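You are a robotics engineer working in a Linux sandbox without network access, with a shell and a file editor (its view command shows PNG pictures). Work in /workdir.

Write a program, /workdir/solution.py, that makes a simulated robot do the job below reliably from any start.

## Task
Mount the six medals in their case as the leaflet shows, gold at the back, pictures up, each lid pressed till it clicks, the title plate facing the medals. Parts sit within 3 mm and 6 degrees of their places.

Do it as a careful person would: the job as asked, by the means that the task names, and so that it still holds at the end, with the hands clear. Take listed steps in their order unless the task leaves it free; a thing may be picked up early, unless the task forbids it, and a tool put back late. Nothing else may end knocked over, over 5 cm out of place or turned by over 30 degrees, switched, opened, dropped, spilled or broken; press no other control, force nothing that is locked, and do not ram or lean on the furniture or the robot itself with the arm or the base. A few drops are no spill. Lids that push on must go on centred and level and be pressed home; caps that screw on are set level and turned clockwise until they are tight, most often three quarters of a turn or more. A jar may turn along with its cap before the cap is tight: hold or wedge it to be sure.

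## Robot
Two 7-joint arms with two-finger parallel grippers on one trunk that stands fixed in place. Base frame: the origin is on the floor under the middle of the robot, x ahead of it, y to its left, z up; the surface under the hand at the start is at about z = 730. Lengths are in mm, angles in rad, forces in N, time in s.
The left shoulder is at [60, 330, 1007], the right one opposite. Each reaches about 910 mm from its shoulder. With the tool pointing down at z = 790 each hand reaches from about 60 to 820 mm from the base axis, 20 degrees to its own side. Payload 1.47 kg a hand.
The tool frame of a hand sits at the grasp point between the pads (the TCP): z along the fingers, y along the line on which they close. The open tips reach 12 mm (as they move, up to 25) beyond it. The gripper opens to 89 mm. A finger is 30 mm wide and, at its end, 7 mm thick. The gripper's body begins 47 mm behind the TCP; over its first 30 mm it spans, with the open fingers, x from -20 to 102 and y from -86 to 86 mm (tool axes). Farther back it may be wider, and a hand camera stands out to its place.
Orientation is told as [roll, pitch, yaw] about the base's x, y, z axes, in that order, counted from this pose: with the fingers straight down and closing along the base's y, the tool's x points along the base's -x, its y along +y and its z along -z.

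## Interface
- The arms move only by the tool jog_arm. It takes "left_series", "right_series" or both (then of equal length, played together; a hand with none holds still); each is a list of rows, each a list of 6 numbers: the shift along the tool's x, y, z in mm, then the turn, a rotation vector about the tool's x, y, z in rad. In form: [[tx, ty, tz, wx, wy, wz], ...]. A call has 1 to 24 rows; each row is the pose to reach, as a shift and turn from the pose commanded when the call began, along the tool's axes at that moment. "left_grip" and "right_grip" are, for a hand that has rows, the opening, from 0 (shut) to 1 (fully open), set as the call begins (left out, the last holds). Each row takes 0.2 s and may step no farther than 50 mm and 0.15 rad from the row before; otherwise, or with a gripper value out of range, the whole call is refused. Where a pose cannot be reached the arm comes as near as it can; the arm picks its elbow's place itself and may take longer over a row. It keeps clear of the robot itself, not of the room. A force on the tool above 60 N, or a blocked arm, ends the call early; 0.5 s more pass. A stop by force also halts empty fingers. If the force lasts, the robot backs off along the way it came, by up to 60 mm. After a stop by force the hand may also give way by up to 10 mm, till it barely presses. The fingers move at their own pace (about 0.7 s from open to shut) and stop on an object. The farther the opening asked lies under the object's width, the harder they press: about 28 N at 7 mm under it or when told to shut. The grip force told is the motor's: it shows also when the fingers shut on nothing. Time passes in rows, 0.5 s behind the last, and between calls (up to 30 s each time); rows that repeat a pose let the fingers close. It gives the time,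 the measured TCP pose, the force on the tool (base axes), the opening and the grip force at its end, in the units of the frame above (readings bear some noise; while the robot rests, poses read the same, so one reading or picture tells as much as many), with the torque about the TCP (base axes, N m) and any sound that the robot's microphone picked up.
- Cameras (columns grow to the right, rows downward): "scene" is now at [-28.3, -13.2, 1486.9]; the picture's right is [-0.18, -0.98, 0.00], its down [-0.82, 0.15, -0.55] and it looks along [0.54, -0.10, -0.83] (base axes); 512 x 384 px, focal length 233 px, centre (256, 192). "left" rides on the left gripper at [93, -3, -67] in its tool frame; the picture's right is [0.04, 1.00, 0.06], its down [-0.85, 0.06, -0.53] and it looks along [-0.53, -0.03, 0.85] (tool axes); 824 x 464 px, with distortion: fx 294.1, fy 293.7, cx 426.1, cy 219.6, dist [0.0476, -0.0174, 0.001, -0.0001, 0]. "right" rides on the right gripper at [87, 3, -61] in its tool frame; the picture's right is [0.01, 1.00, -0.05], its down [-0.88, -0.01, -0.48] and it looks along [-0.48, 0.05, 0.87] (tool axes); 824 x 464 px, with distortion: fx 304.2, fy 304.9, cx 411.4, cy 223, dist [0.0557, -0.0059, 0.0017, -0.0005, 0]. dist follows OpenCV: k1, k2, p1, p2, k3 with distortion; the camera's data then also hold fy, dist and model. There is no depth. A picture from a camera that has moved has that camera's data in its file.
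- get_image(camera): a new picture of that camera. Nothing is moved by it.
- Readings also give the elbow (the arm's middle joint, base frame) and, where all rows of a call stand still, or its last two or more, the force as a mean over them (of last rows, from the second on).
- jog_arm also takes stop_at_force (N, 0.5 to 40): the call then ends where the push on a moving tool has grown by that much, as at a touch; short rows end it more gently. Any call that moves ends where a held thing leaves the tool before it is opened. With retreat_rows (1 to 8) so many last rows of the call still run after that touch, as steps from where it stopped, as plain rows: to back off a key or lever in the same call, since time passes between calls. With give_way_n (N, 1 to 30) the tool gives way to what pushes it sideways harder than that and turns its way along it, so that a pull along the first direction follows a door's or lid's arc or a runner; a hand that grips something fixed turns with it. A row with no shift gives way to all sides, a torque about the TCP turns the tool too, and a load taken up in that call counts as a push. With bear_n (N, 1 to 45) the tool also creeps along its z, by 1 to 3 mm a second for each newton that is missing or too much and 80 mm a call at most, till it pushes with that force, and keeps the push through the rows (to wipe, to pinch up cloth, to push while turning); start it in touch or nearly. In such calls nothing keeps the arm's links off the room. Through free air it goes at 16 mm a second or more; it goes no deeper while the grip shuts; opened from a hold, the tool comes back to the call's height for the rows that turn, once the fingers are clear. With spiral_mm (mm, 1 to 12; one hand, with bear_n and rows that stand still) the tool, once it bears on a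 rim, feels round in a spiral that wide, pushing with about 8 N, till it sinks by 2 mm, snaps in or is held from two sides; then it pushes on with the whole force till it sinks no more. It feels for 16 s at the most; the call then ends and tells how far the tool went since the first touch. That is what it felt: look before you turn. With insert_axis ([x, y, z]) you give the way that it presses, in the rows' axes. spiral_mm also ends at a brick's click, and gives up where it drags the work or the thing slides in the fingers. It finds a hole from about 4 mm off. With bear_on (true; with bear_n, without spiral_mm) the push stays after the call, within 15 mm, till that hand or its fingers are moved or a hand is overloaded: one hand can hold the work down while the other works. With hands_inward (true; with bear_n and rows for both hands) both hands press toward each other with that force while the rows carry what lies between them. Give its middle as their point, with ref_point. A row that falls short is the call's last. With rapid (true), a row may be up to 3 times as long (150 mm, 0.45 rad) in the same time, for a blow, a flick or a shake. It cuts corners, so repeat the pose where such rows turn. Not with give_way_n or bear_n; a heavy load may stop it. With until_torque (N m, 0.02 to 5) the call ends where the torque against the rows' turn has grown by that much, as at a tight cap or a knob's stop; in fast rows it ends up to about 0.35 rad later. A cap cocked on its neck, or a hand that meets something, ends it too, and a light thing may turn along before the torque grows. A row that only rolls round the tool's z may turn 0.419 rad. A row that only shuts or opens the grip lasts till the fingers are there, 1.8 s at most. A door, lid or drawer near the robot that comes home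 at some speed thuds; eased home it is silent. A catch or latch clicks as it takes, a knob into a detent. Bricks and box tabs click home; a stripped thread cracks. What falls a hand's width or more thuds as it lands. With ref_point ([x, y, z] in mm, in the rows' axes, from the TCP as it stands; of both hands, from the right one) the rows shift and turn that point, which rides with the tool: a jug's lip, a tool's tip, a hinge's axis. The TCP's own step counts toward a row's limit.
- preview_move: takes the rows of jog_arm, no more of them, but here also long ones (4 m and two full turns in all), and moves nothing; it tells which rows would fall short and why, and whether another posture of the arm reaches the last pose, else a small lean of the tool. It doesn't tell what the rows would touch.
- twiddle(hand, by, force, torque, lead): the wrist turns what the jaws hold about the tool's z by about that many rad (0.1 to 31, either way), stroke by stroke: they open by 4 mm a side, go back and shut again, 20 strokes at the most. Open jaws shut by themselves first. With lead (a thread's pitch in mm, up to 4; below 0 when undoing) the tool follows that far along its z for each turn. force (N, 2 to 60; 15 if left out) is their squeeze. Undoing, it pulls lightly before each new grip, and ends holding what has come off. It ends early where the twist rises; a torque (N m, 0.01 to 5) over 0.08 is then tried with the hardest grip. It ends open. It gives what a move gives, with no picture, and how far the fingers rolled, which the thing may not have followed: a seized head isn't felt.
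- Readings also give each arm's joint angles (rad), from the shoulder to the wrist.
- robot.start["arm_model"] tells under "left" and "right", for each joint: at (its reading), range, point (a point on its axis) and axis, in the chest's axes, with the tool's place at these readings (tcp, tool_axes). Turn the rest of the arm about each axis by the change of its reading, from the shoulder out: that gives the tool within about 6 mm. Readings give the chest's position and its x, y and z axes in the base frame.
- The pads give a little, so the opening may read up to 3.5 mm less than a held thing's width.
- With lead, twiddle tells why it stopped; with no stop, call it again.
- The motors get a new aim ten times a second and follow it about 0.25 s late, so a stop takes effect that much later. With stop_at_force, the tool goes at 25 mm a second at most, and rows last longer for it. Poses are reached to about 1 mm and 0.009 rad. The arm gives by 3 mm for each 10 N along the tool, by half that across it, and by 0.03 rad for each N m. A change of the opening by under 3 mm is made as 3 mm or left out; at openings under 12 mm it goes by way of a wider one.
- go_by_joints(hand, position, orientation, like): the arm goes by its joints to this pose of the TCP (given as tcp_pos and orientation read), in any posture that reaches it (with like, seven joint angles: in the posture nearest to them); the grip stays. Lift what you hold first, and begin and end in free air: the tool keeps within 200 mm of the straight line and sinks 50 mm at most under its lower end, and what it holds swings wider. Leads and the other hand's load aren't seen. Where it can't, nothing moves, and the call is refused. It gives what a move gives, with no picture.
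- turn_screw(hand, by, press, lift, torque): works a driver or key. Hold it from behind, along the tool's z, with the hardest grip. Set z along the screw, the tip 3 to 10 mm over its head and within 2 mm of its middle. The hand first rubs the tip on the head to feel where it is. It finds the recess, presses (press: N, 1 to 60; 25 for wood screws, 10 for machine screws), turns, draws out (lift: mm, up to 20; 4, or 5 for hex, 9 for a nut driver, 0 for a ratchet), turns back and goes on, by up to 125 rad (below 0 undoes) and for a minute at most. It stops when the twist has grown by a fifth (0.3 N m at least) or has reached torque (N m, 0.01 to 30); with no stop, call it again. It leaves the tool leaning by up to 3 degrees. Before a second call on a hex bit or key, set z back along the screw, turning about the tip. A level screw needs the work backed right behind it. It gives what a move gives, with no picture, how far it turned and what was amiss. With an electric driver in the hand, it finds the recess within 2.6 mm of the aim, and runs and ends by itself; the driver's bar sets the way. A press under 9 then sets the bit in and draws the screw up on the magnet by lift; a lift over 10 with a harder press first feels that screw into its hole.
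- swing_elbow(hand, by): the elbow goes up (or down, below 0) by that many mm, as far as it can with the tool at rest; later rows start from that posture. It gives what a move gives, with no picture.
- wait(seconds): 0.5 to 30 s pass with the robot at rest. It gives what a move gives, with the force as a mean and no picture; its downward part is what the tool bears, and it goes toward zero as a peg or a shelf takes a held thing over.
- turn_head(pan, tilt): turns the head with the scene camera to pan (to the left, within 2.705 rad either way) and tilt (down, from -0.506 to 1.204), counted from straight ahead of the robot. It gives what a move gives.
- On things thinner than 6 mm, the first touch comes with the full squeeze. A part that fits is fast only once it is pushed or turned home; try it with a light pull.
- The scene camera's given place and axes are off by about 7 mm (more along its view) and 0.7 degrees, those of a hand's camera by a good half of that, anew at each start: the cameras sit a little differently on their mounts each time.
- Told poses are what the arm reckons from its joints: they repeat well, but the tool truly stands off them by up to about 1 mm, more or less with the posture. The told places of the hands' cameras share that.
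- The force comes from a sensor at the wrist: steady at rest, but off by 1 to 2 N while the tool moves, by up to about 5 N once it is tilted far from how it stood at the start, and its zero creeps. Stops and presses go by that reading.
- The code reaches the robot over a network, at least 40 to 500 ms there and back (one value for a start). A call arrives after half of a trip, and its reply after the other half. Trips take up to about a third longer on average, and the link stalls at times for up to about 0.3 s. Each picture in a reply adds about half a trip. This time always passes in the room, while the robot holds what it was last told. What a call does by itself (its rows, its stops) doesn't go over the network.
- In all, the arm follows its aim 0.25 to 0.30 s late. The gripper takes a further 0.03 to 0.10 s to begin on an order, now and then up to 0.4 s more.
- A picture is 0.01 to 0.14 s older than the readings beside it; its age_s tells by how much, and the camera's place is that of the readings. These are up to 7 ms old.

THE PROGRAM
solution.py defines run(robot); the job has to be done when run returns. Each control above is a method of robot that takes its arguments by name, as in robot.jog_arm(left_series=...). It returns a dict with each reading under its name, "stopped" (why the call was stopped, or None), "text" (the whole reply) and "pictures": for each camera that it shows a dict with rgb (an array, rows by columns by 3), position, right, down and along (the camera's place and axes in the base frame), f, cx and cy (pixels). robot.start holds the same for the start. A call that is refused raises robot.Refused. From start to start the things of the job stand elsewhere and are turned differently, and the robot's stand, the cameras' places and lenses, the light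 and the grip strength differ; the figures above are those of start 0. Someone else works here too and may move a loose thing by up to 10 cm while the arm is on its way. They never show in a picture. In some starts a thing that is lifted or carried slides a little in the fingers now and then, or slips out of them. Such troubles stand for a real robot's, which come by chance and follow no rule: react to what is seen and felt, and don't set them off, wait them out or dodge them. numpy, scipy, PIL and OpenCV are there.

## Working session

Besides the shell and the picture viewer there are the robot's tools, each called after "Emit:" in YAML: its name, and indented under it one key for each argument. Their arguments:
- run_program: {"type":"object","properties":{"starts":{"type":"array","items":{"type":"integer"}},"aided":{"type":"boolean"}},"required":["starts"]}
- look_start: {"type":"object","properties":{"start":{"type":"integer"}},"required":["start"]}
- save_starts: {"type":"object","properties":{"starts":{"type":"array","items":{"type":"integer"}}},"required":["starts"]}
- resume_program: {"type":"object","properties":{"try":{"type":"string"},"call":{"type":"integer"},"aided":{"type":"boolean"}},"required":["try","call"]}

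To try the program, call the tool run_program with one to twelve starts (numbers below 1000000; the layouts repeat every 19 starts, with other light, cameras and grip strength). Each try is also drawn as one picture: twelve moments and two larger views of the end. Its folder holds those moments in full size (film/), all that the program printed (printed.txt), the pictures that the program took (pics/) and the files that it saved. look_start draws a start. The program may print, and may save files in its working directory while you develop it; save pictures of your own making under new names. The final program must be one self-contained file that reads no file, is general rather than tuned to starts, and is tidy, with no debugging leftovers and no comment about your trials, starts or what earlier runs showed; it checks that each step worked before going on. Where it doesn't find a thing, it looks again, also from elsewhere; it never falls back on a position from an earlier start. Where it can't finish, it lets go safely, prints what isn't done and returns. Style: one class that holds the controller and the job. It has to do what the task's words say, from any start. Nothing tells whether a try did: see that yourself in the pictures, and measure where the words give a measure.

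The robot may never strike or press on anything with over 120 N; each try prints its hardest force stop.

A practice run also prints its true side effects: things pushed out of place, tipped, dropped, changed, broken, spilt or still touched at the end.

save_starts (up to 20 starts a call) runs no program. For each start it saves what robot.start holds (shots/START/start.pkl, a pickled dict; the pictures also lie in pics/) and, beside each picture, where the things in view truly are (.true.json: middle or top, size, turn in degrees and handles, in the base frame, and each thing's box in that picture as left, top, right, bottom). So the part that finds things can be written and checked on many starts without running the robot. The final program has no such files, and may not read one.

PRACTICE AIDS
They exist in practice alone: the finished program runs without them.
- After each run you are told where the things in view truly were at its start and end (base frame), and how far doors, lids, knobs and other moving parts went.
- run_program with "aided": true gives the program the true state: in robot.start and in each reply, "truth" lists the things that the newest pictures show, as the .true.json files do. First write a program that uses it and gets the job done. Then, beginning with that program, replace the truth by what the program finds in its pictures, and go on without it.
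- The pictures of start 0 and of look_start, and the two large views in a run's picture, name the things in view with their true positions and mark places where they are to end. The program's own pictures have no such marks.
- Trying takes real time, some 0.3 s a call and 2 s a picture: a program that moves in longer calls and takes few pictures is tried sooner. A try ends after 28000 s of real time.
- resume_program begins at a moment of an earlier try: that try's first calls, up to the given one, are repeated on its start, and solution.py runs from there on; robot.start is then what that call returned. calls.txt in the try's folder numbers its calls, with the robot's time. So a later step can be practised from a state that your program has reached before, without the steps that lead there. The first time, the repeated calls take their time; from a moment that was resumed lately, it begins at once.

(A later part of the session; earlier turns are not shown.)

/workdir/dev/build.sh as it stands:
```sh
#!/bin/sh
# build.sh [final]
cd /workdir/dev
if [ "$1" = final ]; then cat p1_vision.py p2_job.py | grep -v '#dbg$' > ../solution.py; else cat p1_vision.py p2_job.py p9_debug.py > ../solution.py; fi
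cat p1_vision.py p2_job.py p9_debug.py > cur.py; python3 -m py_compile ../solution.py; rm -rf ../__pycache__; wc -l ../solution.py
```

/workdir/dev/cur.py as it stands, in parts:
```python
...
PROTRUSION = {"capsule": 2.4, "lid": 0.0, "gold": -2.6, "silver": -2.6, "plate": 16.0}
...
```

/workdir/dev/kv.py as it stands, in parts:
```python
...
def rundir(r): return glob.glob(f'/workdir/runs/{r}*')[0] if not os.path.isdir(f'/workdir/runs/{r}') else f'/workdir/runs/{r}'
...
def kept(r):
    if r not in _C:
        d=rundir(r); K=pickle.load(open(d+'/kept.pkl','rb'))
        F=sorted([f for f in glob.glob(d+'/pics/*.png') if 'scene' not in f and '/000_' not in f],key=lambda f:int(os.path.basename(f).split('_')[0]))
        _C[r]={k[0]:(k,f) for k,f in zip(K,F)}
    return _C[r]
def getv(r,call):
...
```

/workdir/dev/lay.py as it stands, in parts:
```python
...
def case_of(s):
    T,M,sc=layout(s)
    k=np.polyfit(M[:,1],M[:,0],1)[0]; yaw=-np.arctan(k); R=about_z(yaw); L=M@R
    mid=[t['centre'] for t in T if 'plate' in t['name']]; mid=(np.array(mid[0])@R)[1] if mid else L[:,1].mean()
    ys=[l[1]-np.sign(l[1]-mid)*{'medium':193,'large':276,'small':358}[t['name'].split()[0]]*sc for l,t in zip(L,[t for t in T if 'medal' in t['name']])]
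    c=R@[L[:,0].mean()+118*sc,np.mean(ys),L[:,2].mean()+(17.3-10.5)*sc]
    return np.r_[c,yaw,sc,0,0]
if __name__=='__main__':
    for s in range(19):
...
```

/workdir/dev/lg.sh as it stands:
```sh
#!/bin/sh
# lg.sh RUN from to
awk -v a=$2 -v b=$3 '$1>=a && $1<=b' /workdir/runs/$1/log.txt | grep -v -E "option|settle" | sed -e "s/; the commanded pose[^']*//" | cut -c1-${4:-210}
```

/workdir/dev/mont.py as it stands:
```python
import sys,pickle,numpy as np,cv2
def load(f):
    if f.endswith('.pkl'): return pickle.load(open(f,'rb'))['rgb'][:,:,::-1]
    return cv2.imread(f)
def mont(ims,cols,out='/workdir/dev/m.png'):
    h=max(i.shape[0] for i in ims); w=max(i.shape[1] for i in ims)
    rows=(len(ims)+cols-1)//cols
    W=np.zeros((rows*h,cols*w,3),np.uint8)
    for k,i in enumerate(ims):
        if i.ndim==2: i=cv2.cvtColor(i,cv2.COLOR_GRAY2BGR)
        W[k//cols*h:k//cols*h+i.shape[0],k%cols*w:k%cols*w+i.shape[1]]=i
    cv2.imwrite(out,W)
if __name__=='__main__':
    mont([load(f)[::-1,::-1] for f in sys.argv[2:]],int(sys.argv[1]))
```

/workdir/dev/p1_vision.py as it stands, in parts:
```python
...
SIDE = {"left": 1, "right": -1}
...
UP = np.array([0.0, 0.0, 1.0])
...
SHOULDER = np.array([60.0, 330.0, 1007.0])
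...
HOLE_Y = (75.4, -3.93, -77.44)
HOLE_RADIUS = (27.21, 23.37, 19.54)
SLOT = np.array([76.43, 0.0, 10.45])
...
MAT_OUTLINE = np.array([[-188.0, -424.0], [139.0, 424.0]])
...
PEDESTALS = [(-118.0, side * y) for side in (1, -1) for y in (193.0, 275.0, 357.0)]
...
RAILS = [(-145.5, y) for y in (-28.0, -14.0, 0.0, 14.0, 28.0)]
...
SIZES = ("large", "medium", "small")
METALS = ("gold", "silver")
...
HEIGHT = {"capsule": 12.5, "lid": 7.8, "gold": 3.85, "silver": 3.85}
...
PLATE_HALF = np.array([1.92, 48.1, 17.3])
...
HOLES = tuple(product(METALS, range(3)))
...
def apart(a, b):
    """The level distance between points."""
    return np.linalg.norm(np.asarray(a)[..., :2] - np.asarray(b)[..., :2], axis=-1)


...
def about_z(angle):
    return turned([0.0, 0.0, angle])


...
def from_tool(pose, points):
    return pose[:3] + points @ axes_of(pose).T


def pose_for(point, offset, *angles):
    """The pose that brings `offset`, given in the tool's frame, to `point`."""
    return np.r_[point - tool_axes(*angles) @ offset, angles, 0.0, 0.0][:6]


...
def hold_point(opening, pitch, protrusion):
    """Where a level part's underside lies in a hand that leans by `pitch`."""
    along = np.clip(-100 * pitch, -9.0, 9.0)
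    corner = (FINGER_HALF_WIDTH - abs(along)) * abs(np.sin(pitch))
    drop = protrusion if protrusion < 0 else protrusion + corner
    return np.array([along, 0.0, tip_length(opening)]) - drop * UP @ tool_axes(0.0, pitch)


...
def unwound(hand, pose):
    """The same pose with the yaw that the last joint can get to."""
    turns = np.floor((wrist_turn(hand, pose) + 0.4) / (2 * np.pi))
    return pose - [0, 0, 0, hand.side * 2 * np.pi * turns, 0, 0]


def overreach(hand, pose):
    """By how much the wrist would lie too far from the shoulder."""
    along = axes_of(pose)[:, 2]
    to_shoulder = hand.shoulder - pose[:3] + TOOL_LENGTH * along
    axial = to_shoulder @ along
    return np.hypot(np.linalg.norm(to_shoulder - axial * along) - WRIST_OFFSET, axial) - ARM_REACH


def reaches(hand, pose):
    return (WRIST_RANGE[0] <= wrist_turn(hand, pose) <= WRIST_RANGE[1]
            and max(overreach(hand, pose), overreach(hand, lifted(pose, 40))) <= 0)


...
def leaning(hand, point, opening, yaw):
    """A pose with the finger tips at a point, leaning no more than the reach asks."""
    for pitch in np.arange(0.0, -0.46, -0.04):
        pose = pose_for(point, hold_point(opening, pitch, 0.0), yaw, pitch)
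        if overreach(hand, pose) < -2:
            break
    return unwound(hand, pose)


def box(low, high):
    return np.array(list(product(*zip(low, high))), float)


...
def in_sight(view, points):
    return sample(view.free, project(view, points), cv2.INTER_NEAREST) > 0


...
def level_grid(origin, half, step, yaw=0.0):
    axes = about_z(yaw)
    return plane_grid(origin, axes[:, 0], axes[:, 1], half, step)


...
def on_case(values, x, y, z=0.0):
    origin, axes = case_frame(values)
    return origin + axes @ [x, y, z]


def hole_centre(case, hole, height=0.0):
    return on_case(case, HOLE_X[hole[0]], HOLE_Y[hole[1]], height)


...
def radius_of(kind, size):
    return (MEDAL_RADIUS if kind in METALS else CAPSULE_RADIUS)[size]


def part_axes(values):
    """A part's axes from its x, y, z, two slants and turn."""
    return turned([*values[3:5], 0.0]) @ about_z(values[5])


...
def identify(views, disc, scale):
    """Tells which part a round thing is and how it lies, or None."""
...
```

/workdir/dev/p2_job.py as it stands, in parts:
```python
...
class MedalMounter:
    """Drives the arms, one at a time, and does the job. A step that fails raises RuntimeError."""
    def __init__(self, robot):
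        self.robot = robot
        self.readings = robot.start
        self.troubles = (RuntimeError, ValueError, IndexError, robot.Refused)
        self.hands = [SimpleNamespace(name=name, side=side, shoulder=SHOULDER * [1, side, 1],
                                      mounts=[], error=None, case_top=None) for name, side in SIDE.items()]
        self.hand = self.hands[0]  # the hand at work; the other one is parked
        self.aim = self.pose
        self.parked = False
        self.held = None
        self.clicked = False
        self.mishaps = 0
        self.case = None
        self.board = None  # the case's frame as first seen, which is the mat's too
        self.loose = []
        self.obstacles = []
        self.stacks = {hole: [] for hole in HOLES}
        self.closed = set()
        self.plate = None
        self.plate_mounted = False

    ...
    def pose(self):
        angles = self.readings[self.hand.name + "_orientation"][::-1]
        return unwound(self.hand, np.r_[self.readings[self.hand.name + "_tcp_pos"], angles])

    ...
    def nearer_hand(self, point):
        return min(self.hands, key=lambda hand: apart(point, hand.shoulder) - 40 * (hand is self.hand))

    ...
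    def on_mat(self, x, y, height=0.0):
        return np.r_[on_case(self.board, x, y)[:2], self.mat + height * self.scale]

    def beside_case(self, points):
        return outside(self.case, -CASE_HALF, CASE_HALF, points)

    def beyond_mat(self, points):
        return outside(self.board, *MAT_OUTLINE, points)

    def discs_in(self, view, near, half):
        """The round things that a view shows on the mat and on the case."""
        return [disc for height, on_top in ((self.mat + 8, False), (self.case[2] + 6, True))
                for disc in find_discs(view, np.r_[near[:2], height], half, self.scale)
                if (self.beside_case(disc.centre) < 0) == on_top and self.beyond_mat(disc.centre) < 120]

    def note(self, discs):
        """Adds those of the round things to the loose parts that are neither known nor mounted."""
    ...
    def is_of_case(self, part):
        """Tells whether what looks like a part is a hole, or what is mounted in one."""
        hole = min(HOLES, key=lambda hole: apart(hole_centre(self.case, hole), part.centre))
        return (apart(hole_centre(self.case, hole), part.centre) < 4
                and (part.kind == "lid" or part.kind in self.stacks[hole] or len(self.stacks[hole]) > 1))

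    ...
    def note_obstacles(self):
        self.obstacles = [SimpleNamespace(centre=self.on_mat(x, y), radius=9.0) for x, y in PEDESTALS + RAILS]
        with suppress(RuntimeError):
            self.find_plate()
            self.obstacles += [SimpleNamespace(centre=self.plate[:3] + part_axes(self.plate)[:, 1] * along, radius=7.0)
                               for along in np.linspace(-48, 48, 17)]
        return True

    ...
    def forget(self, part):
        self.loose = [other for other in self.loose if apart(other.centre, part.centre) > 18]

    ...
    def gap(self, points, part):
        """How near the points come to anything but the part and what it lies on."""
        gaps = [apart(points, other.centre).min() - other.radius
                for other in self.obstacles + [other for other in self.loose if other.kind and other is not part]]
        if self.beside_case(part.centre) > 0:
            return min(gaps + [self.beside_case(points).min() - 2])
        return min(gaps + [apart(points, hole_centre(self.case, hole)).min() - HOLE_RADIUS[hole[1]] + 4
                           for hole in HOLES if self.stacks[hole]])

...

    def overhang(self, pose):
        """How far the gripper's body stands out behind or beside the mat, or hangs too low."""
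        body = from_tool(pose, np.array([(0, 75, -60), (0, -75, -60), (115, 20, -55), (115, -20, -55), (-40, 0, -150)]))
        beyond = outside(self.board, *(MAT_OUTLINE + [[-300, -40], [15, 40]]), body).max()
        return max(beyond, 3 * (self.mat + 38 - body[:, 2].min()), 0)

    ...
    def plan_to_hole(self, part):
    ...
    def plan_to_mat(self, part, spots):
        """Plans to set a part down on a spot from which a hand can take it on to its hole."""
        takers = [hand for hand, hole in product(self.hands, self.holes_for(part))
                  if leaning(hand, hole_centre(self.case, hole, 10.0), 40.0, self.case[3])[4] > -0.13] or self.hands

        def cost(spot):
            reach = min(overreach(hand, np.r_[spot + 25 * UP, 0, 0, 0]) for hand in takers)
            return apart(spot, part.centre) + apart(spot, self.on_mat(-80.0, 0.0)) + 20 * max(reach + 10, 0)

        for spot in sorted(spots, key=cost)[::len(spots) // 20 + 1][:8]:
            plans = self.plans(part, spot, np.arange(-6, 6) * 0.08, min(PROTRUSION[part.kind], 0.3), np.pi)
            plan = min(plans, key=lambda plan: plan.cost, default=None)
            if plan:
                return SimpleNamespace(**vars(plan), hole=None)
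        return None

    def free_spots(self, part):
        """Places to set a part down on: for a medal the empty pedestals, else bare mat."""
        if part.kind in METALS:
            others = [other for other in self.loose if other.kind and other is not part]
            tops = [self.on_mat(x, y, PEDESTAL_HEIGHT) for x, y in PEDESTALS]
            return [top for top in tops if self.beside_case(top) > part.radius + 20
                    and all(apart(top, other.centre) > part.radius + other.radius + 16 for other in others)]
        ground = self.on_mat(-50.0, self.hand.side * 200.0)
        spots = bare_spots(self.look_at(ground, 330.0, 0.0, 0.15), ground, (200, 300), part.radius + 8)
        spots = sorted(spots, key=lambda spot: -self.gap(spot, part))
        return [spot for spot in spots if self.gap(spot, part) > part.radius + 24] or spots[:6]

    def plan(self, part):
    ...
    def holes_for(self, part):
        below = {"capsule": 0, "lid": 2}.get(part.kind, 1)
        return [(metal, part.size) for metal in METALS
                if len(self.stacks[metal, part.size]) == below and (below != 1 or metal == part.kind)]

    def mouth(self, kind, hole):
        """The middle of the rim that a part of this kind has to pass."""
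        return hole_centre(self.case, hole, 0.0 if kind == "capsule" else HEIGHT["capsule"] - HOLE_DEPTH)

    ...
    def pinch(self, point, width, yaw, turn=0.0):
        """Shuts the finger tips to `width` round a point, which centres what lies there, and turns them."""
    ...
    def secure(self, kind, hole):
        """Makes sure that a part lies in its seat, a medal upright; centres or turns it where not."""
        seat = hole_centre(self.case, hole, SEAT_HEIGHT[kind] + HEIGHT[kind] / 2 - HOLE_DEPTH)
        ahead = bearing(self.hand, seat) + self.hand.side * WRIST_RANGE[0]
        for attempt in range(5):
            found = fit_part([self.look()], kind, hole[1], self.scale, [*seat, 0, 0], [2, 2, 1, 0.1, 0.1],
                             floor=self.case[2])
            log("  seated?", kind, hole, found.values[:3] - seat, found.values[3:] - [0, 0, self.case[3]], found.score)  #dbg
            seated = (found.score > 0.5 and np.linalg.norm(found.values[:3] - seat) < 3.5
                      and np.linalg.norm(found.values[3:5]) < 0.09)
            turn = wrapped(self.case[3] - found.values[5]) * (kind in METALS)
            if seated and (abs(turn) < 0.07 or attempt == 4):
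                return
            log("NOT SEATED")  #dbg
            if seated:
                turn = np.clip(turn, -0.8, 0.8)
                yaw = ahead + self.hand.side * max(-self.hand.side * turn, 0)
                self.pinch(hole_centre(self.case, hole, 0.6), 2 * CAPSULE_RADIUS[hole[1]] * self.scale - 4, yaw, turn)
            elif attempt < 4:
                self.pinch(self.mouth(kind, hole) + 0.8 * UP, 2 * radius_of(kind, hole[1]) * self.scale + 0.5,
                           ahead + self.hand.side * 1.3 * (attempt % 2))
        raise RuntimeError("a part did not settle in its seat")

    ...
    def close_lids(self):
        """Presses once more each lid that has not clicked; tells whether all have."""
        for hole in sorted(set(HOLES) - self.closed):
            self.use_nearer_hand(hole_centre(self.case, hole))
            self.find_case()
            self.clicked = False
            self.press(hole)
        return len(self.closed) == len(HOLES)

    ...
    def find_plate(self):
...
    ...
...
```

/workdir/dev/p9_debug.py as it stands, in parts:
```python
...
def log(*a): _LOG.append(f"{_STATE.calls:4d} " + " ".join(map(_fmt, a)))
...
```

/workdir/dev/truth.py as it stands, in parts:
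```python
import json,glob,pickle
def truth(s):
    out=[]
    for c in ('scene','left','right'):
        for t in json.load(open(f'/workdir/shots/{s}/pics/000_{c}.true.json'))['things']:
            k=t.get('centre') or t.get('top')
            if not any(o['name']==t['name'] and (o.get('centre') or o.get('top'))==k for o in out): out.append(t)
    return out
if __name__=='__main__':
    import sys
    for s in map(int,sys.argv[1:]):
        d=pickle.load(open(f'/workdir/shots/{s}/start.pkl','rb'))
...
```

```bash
            for hand in sorted(self.hands, key=lambda hand: hand is not self.hand):
                self.survey(hand)
        return not self.lacking(kind)

    # The title plate.

    def find_plate(self):
        """Notes the middle and the turn of the plate that stands on the mat."""
        places = [self.on_mat(x, y) for x, y in ((-140, 0), (-90, 200), (-90, -200))]
        for ground in places if self.plate is None else [np.r_[self.plate[:2], self.mat], *places]:
            self.use_nearer_hand(ground)
            views = [self.look_at(ground, 260.0, yaw + 0.2 * (self.mishaps % 3), pitch)
                     for yaw, pitch in ((0.0, -0.2), (0.0, 0.35), (1.4, 0.0))]
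            rough = search_plate(views, ground, self.board)
            if rough is not None:
                found = fit_plate(views, self.scale, rough, [3, 3, 0.3, 0, 0.02, 0.05], (4, 3), self.mat + 12)
                log("plate", found.values, found.score)  #dbg
                if found.score > 0.5:
                    self.plate = found.values * [1, 1, 1, 0, 0, 1]
                    return
        raise RuntimeError("the title plate was not found")

    def read_plate(self):
        """Looks at both faces of the plate, and counts its turn from the lettered one."""
        yaw = wrapped(2 * self.plate[5]) / 2 + self.hand.side * np.pi / 2
        details = []
        for side in (1, -1):
            beside = self.plate[:3] + part_axes(self.plate) @ [side * 85.0, 0.0, 58.0] + about_z(yaw) @ [60.0, 0, 0]
            details.append(lettering(self.look_from(np.r_[beside, yaw, 0.0, 0.0], opening=30.0), self.plate, self.scale))
        if max(details) < 2 * min(details) + 0.004:
            raise RuntimeError("the title plate's lettering could not be made out")
        self.plate[5] += np.pi * np.argmax(details)

    def plan_plate(self, plate, foot, most_lean):
        """The most upright grip with which a hand can set the plate on a point, facing forward, or None."""
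        axes, half = part_axes(plate), PLATE_HALF * self.scale
        ways = product(np.arange(-2, 7) * 0.15, (0.0, 14.0, -14.0, 28.0, -28.0), {0.0, most_lean})
        for pitch, along, lean in sorted(ways, key=lambda way: 3 * abs(way[0]) + abs(way[1]) / 25 + 15 * way[2]):
            plans = []
            for hand, quarter in product(self.hands, (1, -1)):
                pose = unwound(hand, pose_for(plate[:3] + axes @ [0.0, along, -half[2]],
                                              hold_point(4.0, pitch, PROTRUSION["plate"]),
                                              plate[5] + quarter * np.pi / 2, pitch))
                plan = SimpleNamespace(hand=hand, lean=lean, width=2 * half[0], height=2 * half[2], source=pose,
                                       centre=(plate[:3] - pose[:3]) @ axes_of(pose), axes=axes_of(pose).T @ axes)
                plan.end = plate_pose(hand, plan, foot, self.case[3] + np.pi, lean)
                if reaches(hand, pose) and reaches(hand, plan.end):
                    plans.append(plan)
            if plans:
                return min(plans, key=lambda p: max(wrist_turn(p.hand, p.source), wrist_turn(p.hand, p.end)))
        return None

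    def pick_plate(self, plan):
        self.use(plan.hand)
        self.travel(lifted(plan.source, 40.0), 55.0, opening=30.0, rest=3)
        self.raise_elbow()
        found = fit_plate([self.look()], self.scale, self.plate, [3, 3, 0, 0, 0.02, 0.03], floor=self.mat + 12)
        shift = found.values - self.plate
        log("pick plate", self.hand.name, plan.source, plan.end, plan.lean, shift, found.score)  #dbg
        if found.score < 0.4:
            raise RuntimeError("the title plate was no longer where it had been")
        plan.source = pose_for(found.values[:3], plan.centre, plan.source[3] + shift[5], plan.source[4])
        self.move(lifted(plan.source, 30.0), plan.source, stop_at_force=4.0, opening=18.0)
        self.grip(0.0)
        log("  gripped", self.opening, self.readings[self.hand.name + "_gripper_force"], self.readings[self.hand.name + "_force"], self.pose - plan.source)  #dbg
        if not self.holds(plan.width):
            raise RuntimeError("the fingers did not get hold of the title plate")
        self.held = plan
        self.move(lifted(self.aim, 18.0), step=4.0, rest=0)

    def measure_plate(self, view):
        """Notes how the plate sits between the fingers, in whose plane it may have slid."""
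        held, axes = self.held, axes_of(view.pose)
        outline = plate_model(self.scale, 0.0)

        def slid(values):
            return held.centre + held.axes @ values[:3], held.axes @ turned(values[3:])

        def model(values, view):
            centre, plate_axes = slid(values)
            normal, _, up = (axes @ plate_axes).T
            return outline(np.r_[from_tool(view.pose, centre), np.cross(UP, up)[:2], np.arctan2(*normal[1::-1])], view)

        stages = [("plate", reach) for reach in (12, 8, 4, 2)] + [(None, 1.5)]
        found = fit(model, [view], np.zeros(6), [0.3, 3, 3, 0.1, 0.003, 0.003], stages)
        log("  held plate", found.values, found.score)  #dbg
        if not self.holds(held.width):
            raise RuntimeError("the title plate left the fingers")
        if found.score > 0.4:
            held.centre, held.axes = slid(found.values)

    def insert_plate(self):
        held = self.held
        self.travel(lifted(held.end, 12.0), 58.0, [on_case(self.case, -90.0, 0.0)], rest=3)
        for nudge in [np.zeros(3), np.zeros(3), *(0.45 * ring(6)[0]), *([0.6, 1.4, 0] * ring(8)[0])]:
            view = self.look()
            self.measure_plate(view)
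            case = self.measure_case(view, self.case)
            goal = plate_pose(self.hand, held, on_case(case, *(SLOT + nudge)), case[3] + np.pi, held.lean)
            self.land(goal, 14.0)
            log("  landed plate", goal - self.pose, self.readings[self.hand.name + "_force"], self.readings[self.hand.name + "_torque"])  #dbg
            if goal[2] - self.pose[2] > 2.5:
                self.push(12.0, 8.0)
                log("  pushed plate", goal - self.pose, self.readings[self.hand.name + "_force"])  #dbg
            if goal[2] - self.pose[2] > 5:
                self.let_go()
                return
            self.move(lifted(self.aim, 10.0), rest=3)
        raise RuntimeError("the title plate did not go into its slot")

    def plate_is_seated(self):
        seat = np.r_[on_case(self.case, SLOT[0], 0.0, PLATE_SEAT_HEIGHT), 0.0, 0.0, self.case[3] + np.pi]
        view = self.look_at(seat[:3], 190.0, 0.0, -0.15)
        found = fit_plate([view], self.scale, seat, [0.5, 2, 2, 0.05, 0.02, 0.02], (6, 4), seat[2] - 6)
        log("  plate seated?", found.values - seat, found.score, lettering(view, found.values, self.scale))  #dbg
        return found.score > 0.4 and np.linalg.norm((found.values - seat)[:3]) < 3

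    def mount_plate(self):
        """Puts the plate in its slot, or first turns it round on the mat; tells whether it is in."""
        self.find_plate()
        self.read_plate()
        slot = on_case(self.case, *SLOT)
        plan = self.plan_plate(self.plate, slot, 0.03)
        if plan:
            self.pick_plate(plan)
            self.insert_plate()
            self.plate_mounted = self.plate_is_seated()
            return self.plate_mounted
        for x, y in product((-50.0, 10.0), (self.hand.side * 210.0, -self.hand.side * 210.0)):
            stood = np.r_[self.on_mat(x, y, PLATE_HALF[2]), 0.0, 0.0, self.case[3] + np.pi]
            plan = self.plan_plate(self.plate, self.on_mat(x, y), 0.0)
            if plan and self.beside_case(stood[:3]) > 65 and self.plan_plate(stood, slot, 0.0):
                self.pick_plate(plan)
                self.set_down(plan.end)
                self.plate = stood
                return False
        raise RuntimeError("no hand reaches both the title plate and the slot")

    # The whole job.

    def release(self):
        """Puts back what the hand holds, and takes the hand away."""
        if self.held and self.holds(self.held.width):
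            self.set_down(self.held.source)
        elif not self.parked:
            self.let_go()

    def recover(self):
        """Frees the hand, finds the case again and looks round the place of a mishap."""
        if self.hand.mounts: self.look()  #dbg
        self.release()
        place = self.aim
        self.park()
        if self.hand.error is not None:
            self.find_case()
            target = np.r_[place[:2], self.mat]
            self.note(self.discs_in(self.look_at(target, 260.0, 0.4 * (self.mishaps % 3), 0.2), target, (150, 170)))

    def persist(self, attempts, step, *arguments):
        """Repeats a step till it tells that it is done; tells whether it got there."""
        troubled = False
        for _ in range(attempts):
            try:
                if troubled:
                    self.recover()
                troubled = False
                if step(*arguments):
                    return True
            except self.troubles as trouble:
                print(f"Looking again, because {str(trouble)[:120]}")
                log("TROUBLE", trouble, "" if isinstance(trouble, RuntimeError) else traceback.format_exc())  #dbg
                self.mishaps += 1
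                troubled = True
        return False

    def report(self):
        left = [f"{kind} of the {SIZES[size]} {metal} place" for metal, size in HOLES
                for kind in ("capsule", "medal", "lid")[len(self.stacks[metal, size]):]]
        left += [f"click of the {SIZES[size]} {metal} lid" for metal, size in HOLES
                 if "lid" in self.stacks[metal, size] and (metal, size) not in self.closed]
        left += [] if self.plate_mounted else ["title plate"]
        print("Not done: " + ", ".join(left) if left else "The medals and the title plate are mounted.")

    def run(self):
        steps = [(3, self.spot_case)]
        for hand in self.hands:
            steps += [(4, self.calibrate, hand), (3, self.survey, hand)]
        steps += [(3, self.note_obstacles), *((24, self.mount_next, kind) for kind in ("capsule", *METALS, "lid")),
                  (3, self.close_lids), (7, self.mount_plate)]
        for step in steps:
            if not self.persist(*step):
                break
        with suppress(*self.troubles):
            self.release()
        with suppress(*self.troubles):
            self.park()
        self.report()


def run(robot):
    MedalMounter(robot).run()
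E
python3 - <<'E'
s=open('/workdir/dev/p1_vision.py').read()
s=s.replace("PLATE_HALF = np.array([1.92, 48.1, 17.3])\n","PLATE_HALF = np.array([1.92, 48.1, 17.3])\nPLATE_SEAT_HEIGHT = 18.2\n")
open('/workdir/dev/p1_vision.py','w').write(s)
s=open('/workdir/dev/p9_debug.py').read()
s=s.replace('def keep(job, hand, view):','def keep(job, view):').replace('("robot", "readings", "views")','("robot", "readings", "troubles")').replace('hand.name, v, job.opening(hand), state','job.hand.name, v, job.opening, state')
open('/workdir/dev/p9_debug.py','w').write(s)
s=open('/workdir/dev/kv.py').read()
s=s.replace("    return view,job,[h for h in job.hands if h.name==name][0]","    job.hand=[h for h in job.hands if h.name==name][0]\n    if 'board' not in state: job.board=job.case; job.held=job.hand.held; job.obstacles=[]; job.mishaps=0\n    return view,job,job.hand")
open('/workdir/dev/kv.py','w').write(s)
E
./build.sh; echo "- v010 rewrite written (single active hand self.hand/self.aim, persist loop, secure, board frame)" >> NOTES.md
```

```text
1601 ../solution.py
```

```bash
cd /workdir/dev && cat > ed.py <<'E'
"""tiny editing helper: with edit('p2_job.py') as rep: rep(old,new)"""
import contextlib
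@contextlib.contextmanager
def edit(f):
    box=[open(f).read()]
    def rep(a,b,to=None):
        s=box[0]; assert s.count(a)==1,(s.count(a),a)
        i=s.index(a); j=s.index(to,i) if to else i+len(a)
        box[0]=s[:i]+b+s[j:]
    yield rep
    open(f,'w').write(box[0])
E
python3 - <<'E'
from ed import edit
with edit('p1_vision.py') as rep:
    rep('np.clip(-100 * pitch','np.clip(-200 * pitch')
    rep('''    for pitch in np.arange(0.0, -0.46, -0.04):''','''    poses = [pose_for(point, hold_point(opening, pitch, 0.0), yaw, pitch) for pitch in np.arange(0.0, -0.46, -0.04)]
    return unwound(hand, min(poses, key=lambda pose: max(overreach(hand, pose), -2)))


''','def box(')
with edit('p2_job.py') as rep:
    rep('''        gaps = [apart(points, other.centre)''','''        things = [(*other.centre, other.radius) for other in self.loose if other.kind and other is not part]
        things += self.obstacles
        if self.beside_case(part.centre) < 0:
            things += [(*hole_centre(self.case, hole), HOLE_RADIUS[hole[1]] - 4) for hole in HOLES if self.stacks[hole]]
        things = np.array(things)
        return (apart(points[..., None, :], things) - things[:, 3]).min(-1)

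    def finger_room(self, part, yaw):
        outline = np.array([(x, side * (part.radius + y), 0.0) for side in (1, -1) for x, y in (
            (-16, 5), (0, 5), (16, 5), (-16, 13), (16, 13), (-10, 20), (0, 20), (10, 20))])
        outline = part.centre + outline @ about_z(yaw).T
        room = self.gap(outline, part).min()
        return min(room, self.beside_case(outline).min() - 2) if self.beside_case(part.centre) > 0 else room

''','    def overhang')
    rep('"""How near the points come to anything but the part and what it lies on."""','"""How near each point comes to the obstacles and to the other parts."""')
    rep('''        spots = sorted(spots, key=lambda spot: -self.gap(spot, part))
        return [spot for spot in spots if self.gap(spot, part) > part.radius + 24] or spots[:6]
''','''        room = np.minimum(self.gap(spots, part), self.beside_case(spots))
        return spots[room > min(part.radius + 24, room.max() - 4)]
''')
    rep('''        self.obstacles = [SimpleNamespace(''','''        self.obstacles = [(*self.on_mat(x, y), 9.0) for x, y in PEDESTALS + RAILS]
        with suppress(RuntimeError):
            self.find_plate()
            self.obstacles += [(*self.plate[:3] + part_axes(self.plate)[:, 1] * along, 7.0) for along in range(-48, 49, 6)]
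''','        return True')
    rep('        self.obstacles = []\n','        self.obstacles = []  # each x, y, z and radius\n')
    rep('"""Presses once more each lid that has not clicked; tells whether all have."""','"""Presses once more each lid that has not clicked."""')
    rep('return len(self.closed) == len(HOLES)','return True')
    rep('''                self.pinch(self.mouth(kind, hole) + 0.8 * UP, 2 * radius_of(kind, hole[1]) * self.scale + 0.5,
                           ahead + self.hand.side * 1.3 * (attempt % 2))
''','''                yaws = ahead + self.hand.side * (attempt % 2) * np.array([1.4, 1.0, 0.6])
                yaw = next((yaw for yaw in yaws if reaches(self.hand, leaning(self.hand, seat, 40.0, yaw))), ahead)
                self.pinch(self.mouth(kind, hole) + 0.8 * UP, 2 * radius_of(kind, hole[1]) * self.scale + 0.5, yaw)
''')
E
./build.sh; cat > t23.py <<'E'
# offline planning over all layouts
from lay import *
import sys,time
def job_of(s):
    j=MedalMounter.__new__(MedalMounter); j.case=case_of(s); j.board=j.case.copy()
    j.hands=[SimpleNamespace(name=n,side=k,shoulder=SHOULDER*[1,k,1]) for n,k in SIDE.items()]; j.hand=j.hands[1]
    j.stacks={h:[] for h in HOLES}; j.loose=[]; j.obstacles=[(*j.on_mat(x,y),9.) for x,y in PEDESTALS+RAILS]
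    for t in truth(s):
        n=t['name']; c=np.array(t['centre'],float)
        if 'plate' in n:
            j.plate=np.r_[c,0,0,np.radians(t['yaw']-90)]; j.obstacles+=[(*c+part_axes(j.plate)[:,1]*a,7.) for a in range(-48,49,6)]; continue
        kind='lid' if 'lid' in n else n.split()[1]; size=SIZES.index(n.split()[0])
        loc=(c-j.case[:3])@about_z(j.case[3])/j.scale; d=np.r_[loc[:2]-MAT_OUTLINE[1],MAT_OUTLINE[0]-loc[:2]]; out=np.array([[1,0,0],[0,1,0],[-1,0,0],[0,-1,0]])[d.argmax()]@about_z(j.case[3]).T
        j.loose.append(SimpleNamespace(kind=kind,size=size,radius=radius_of(kind,size)*j.scale,centre=c,slant=np.cross(UP,out)[:2]*np.radians(t['tilt']),turn=np.radians(t['yaw']+90),tried=[],tilt=t['tilt']))
    return j
def check(s):
    j=job_of(s); notes=[]
    def spots(part):
        if part.kind in METALS: return j.free_spots(part)
        g=level_grid(j.on_mat(-50.,j.hand.side*200.),(200,300),12.).reshape(-1,3); g=g[j.beyond_mat(g)<-part.radius-14]
        room=np.minimum(j.gap(g,part),j.beside_case(g)); return g[room>min(part.radius+24,room.max()-4)]
    for kind in ('capsule','gold','silver','lid'):
        for it in range(14):
            P=[p for p in j.loose if p.kind==kind and j.holes_for(p)]
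            if not P: break
            p=min(P,key=lambda p:apart(p.centre,j.case)+400*(j.nearer_hand(p.centre) is not j.hand)); j.hand=j.nearer_hand(p.centre)
            d=j.plan_to_hole(p); pl=d; tag=f'{kind}{p.size}(out{j.beyond_mat(p.centre):.0f},t{p.tilt:.0f})'
            if not d or d.risk>=3:
                st=j.plan_to_mat(p,spots(p))
                if not(d or st): notes.append(tag+' NOWAY'); j.forget(p); j.stacks[j.holes_for(p)[0]].append(kind); continue
                pl=d if not st or (d and d.risk<st.risk+2) else st
            j.hand=pl.hand
            if not pl.hole or pl.risk>1 or pl.pitch<-.17: notes.append(f'{tag} {"hole" if pl.hole else "STAGE"} {pl.hand.name[0]} p{pl.pitch:.2f}/{pl.pose[4]:.2f} risk{pl.risk:.1f} room{j.finger_room(p,pl.pose[3]):.0f}')
            if pl.hole: j.forget(p); j.stacks[pl.hole].append(kind)
            else: p.centre=from_tool(pl.end,pl.offset)+UP*HEIGHT[kind]/2; p.slant=np.zeros(2); p.tilt=0; p.turn=j.case[3]
    pp=j.plan_plate(j.plate,on_case(j.case,*SLOT),.03)
    if pp: notes.append(f'plate {pp.hand.name[0]} p{pp.source[4]:.2f} l{pp.lean}')
    else:
        for x,y in product((-50.,10.),(210.,-210.)):
            stood=np.r_[j.on_mat(x,y,PLATE_HALF[2]),0,0,j.case[3]+np.pi]; a=j.plan_plate(j.plate,j.on_mat(x,y),0.); b=j.plan_plate(stood,on_case(j.case,*SLOT),0.)
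            notes.append(f'PLATE via {x,y} {a and (a.hand.name[0],round(a.source[4],2))} {b and (b.hand.name[0],round(b.source[4],2))}'.replace('np.float64',''))
    ov=[round(min(overreach(h,pose_for(on_case(j.case,x,HOLE_Y[1]+h.side*76.),hold_point(70.,0,0),j.case[3])) for x in (-12,-40,-70))) for h in j.hands]
    return f'{s} cal{ov} '+'; '.join(notes)
if __name__=='__main__':
    from multiprocessing import Pool
    print('\n'.join(Pool(2).map(check,range(19))))
E
time OMP_NUM_THREADS=1 python3 t23.py
```

```text
1600 ../solution.py
0 cal[-158, -325] plate r p0.00 l0.0
1 cal[-203, -227] capsule0(out16,t18) STAGE l p0.08/-0.23 risk0.6 room51; plate l p0.00 l0.0
2 cal[-298, -178] plate l p0.00 l0.0
3 cal[-212, -203] gold0(out-68,t0) STAGE l p0.00/0.00 risk0.0 room16; silver2(out-63,t0) STAGE r p0.00/0.00 risk0.0 room7; plate l p0.00 l0.0
4 cal[-175, -77] lid0(out-157,t0) hole r p-0.24/-0.24 risk0.0 room37; lid0(out-45,t0) STAGE r p-0.16/-0.16 risk0.0 room47; plate l p0.00 l0.0
5 cal[-177, -209] plate l p0.00 l0.0
6 cal[-158, -159] capsule0(out17,t16) STAGE l p-0.40/-0.14 risk3.1 room187; plate l p-0.15 l0.0
7 cal[-210, -223] plate l p0.00 l0.0
8 cal[-61, -148] capsule0(out-43,t0) STAGE l p-0.24/-0.24 risk0.0 room21; capsule1(out-15,t0) STAGE l p-0.32/-0.32 risk0.0 room112; silver2(out-60,t0) STAGE l p0.00/0.00 risk0.4 room4; plate r p-0.30 l0.0
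9 cal[-78, -102] capsule2(out-157,t0) STAGE l p0.00/0.00 risk0.0 room13; capsule1(out-20,t0) STAGE l p0.00/0.00 risk0.0 room12; gold1(out-75,t0) hole l p-0.24/-0.24 risk0.0 room11; gold2(out-66,t0) STAGE l p0.00/0.00 risk0.0 room8; lid1(out-19,t0) STAGE r p-0.40/-0.40 risk0.3 room188; PLATE via (-50.0, 210.0) ('l', (0.0)) ('l', (0.9)); PLATE via (-50.0, -210.0) ('r', (0.0)) ('l', (0.9)); PLATE via (10.0, 210.0) ('l', (0.0)) ('l', (0.9)); PLATE via (10.0, -210.0) ('r', (0.0)) None
10 cal[-154, -113] gold0(out-72,t0) hole r p-0.24/-0.24 risk0.0 room15; plate l p-0.15 l0.0
11 cal[-132, -137] capsule0(out9,t22) STAGE l p0.08/-0.30 risk0.2 room10; plate r p0.45 l0.0
12 cal[-268, -185] plate l p0.00 l0.0
13 cal[-77, -187] capsule2(out-146,t0) STAGE l p0.00/0.00 risk0.0 room10; capsule1(out14,t19) STAGE l p-0.48/-0.16 risk2.4 room165; gold2(out-60,t0) STAGE l p0.00/0.00 risk0.5 room4; plate r p0.00 l0.0
14 cal[-119, -112] capsule1(out14,t21) STAGE l p0.08/-0.29 risk0.1 room56; gold0(out-68,t0) hole r p-0.24/-0.24 risk0.0 room16; lid1(out-2,t0) STAGE r p-0.40/-0.40 risk0.3 room197; plate l p-0.30 l0.03
15 cal[-239, -136] capsule1(out8,t25) STAGE l p-0.08/0.36 risk0.1 room42; gold2(out-64,t0) hole l p-0.24/-0.24 risk0.0 room7; lid0(out-40,t0) hole r p-0.24/-0.24 risk0.0 room106; plate l p0.00 l0.0
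16 cal[-62, -156] capsule2(out7,t36) STAGE l p-0.16/0.47 risk0.1 room47; silver2(out-64,t0) STAGE l p0.00/0.00 risk0.0 room9; plate r p-0.15 l0.0
17 cal[-149, -198] capsule1(out18,t19) STAGE l p-0.08/0.25 risk0.1 room60; gold2(out-64,t0) STAGE l p0.00/0.00 risk0.0 room8; plate r p0.00 l0.0
18 cal[-181, -197] plate r p0.00 l0.0
real	0m28.439s
user	0m52.752s
sys	0m0.143s
```

```bash
cd /workdir/dev && cat > t24.py <<'E'
from kv import *
import re
# (a) failed inspections, redone; (b) false parts on the case
for r in ('009_start5','009_start10','009_start9','009_start3','009_start6'):
    L=open(rundir(r)+'/log.txt').read().split('\n')
    for l in L:
        m=re.match(r'\s*(\d+) inspect (\w+) (\d) \[(.*?)\] -> (.*)',l)
        if not m: continue
        sc=re.search(r'score=([\d.]+)',m[5]); sl=re.search(r'slant=\[(.*?)\]',m[5])
        if sc and float(sc[1])>.66 and f'kind={m[2]}' in m[5] and np.linalg.norm(np.array(sl[1].split(),float))<.12: continue
        c=int(m[1]); v,j,h=getv(r,c); v2=getv(r,c-1)[0]; cen=np.array(m[4].split(),float)
        part=SimpleNamespace(centre=cen,radius=radius_of(m[2],int(m[3]))*j.scale)
        D=[d for d in j.discs_in(v,cen,(70,70)) if apart(d.centre,cen)<25]
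        f=identify([v,v2],D[0] if D else part,j.scale)
        T=[(x,eval(re.search(r'\[.*\]',x)[0])) for x in L if 'TRUE' in x and int(x.split()[0])<=c]; T=[x for x,p in T if apart(p,cen)<15]
        print(r[9:],c,m[2],m[3],'was',m[5][6:22],sc and sc[1],'| now',len(D),f and (f.kind,f.size,f.centre.round(),f.slant.round(2),round(float(f.score),2)),'|',T and T[-1].split('TRUE')[1])
n=0
for r in ('009_start5','009_start10','009_start9','009_start6','008_start7'):
    for c in sorted(kept(r)):
        k=kept(r)[c][0]
        if c<56 or k[2]['eye'][2]<930: continue
        v,j,h=getv(r,c)
        if not in_sight(v,j.case[None,:3])[0] or np.linalg.norm(v.eye-j.case[:3])>330: continue
        j.loose=[]; D=[d for d in j.discs_in(v,j.case[:3],(110,140)) if j.beside_case(d.centre)<0]; n+=len(D); j.note(D)
        for p in j.loose:
            hole=min(HOLES,key=lambda q:apart(hole_centre(j.case,q),p.centre))
            print(r,c,p.kind,p.size,round(p.score,2),p.slant.round(2),'near',hole,j.stacks[hole],round(apart(hole_centre(j.case,hole),p.centre),1))
print(n)
E
time OMP_NUM_THREADS=1 python3 t24.py | cut -c1-230
```

```text
5 269 gold 0 was lid size=0 radiu 0.52 | now 1 ('gold', 0, array([ 467., -284.,  744.]), array([-0.17,  0.3 ]), 0.85) |  large gold medal [467.0, -284.0, 743.0] -91.00 20
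5 294 gold 0 was gold size=0 radi 0.70 | now 1 ('gold', 0, array([ 467., -284.,  743.]), array([-0.18,  0.29]), 0.88) |  large gold medal [467.0, -284.0, 743.0] -91.00 20
10 594 lid 1 was  None | now 0 ('lid', 0, array([765., 656., 708.]), array([ 0.01, -0.  ]), 0.36) | []
6 162 capsule 0 was capsule size=0 r 0.85 | now 1 ('capsule', 0, array([772., 352., 753.]), array([0.  , 0.27]), 0.85) |  large capsule [772.0, 353.0, 751.0] 132.00 16
6 201 capsule 0 was capsule size=0 r 0.85 | now 1 ('capsule', 0, array([777., 347., 752.]), array([0.  , 0.25]), 0.85) |  large capsule [776.0, 347.0, 751.0] 133.00 14
6 588 lid 1 was  None | now 0 ('lid', 1, array([816., 559., 740.]), array([-0.31,  0.25]), 0.36) | []
008_start7 238 capsule 2 0.78 [0.02 0.01] near ('gold', 2) ['capsule'] 4.0
008_start7 604 lid 2 0.89 [0.05 0.02] near ('silver', 2) ['capsule', 'silver', 'lid'] 4.0
302
real	4m22.370s
user	4m20.365s
sys	0m0.218s
```

```bash
cd /workdir/dev && python3 - <<'E'
from ed import edit
with edit('p2_job.py') as rep:
    rep('''        return (apart(hole_centre(self.case, hole), part.centre) < 4''','''        return (apart(hole_centre(self.case, hole), part.centre) < 7''')
E
./lg.sh 009_start6 160 175 230; ./lg.sh 009_start6 200 215 230;  python3 kv.py 009_start6 162 167
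```

```text
 162 inspect capsule 0 [768.46 351.47 757.55] -> {kind=capsule size=0 radius=25.91 centre=[772.42 352.28 752.92] slant=[0.00 0.27] turn=0.00 score=0.85}
 164 stage to [671.66 201.90 749.62]
 167 pick left [779.00 355.39 775.25 0.361 -0.066 0.000] -0.32 0.14 5.27 shift [-0.29 0.05 -0.08] 0.85
 170   gripped -2.62 24.60 [-0.6, 1.1, 3.8] [0.79 1.67 1.54 0.004 -0.001 -0.005]
 171       <jog_arm> ['stopped in row 3 (left hand): the held thing left the tool']
 171       TRUE large capsule [776.0, 347.0, 751.0] 133.00 14
 171 TROUBLE stopped in row 3 (left hand): the held thing left the tool
 201 inspect capsule 0 [773.35 346.15 756.29] -> {kind=capsule size=0 radius=25.91 centre=[776.53 346.87 752.48] slant=[0.00 0.25] turn=0.00 score=0.85}
 203 stage to [659.87 178.36 749.62]
 206 pick left [782.66 349.68 774.97 0.354 -0.089 0.000] -0.32 0.15 5.12 shift [0.07 -0.06 -0.18] 0.85
 209   gripped -2.22 25.30 [-0.3, 0.0, 2.7] [1.07 1.68 0.81 0.002 -0.002 0.000]
 210       TRUE large capsule [781.0, 350.0, 777.0] 135.00 8
 211       TRUE large capsule [659.0, 179.0, 778.0] 123.00 8
 212       TRUE large capsule [660.0, 179.0, 759.0] 123.00 8
 214       TRUE large capsule [660.0, 180.0, 756.0] 123.00 0
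```

View /workdir/dev/m.png

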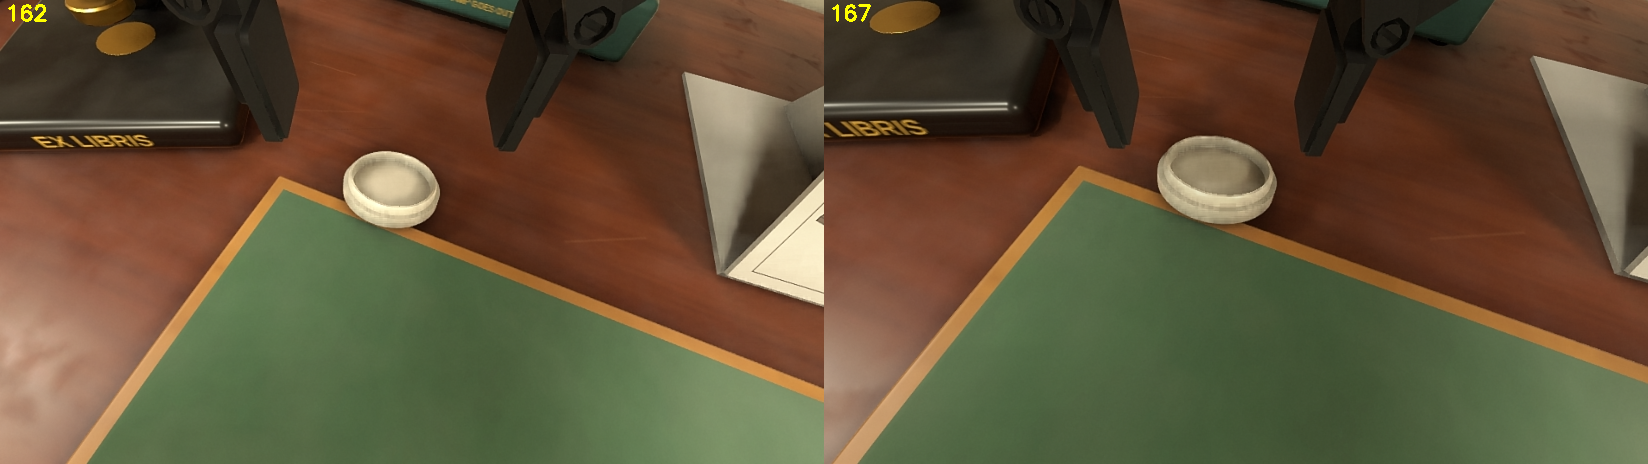

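```bash
cd /workdir/dev && python3 - <<'E'
from ed import edit
with edit('p2_job.py') as rep:
    rep('min(PROTRUSION[part.kind], 0.3)','min(PROTRUSION[part.kind], -1.0)')
E
./build.sh; python3 -m pyflakes cur.py 2>&1 | head
```

```text
1600 ../solution.py
python3.13: No module named pyflakes
```

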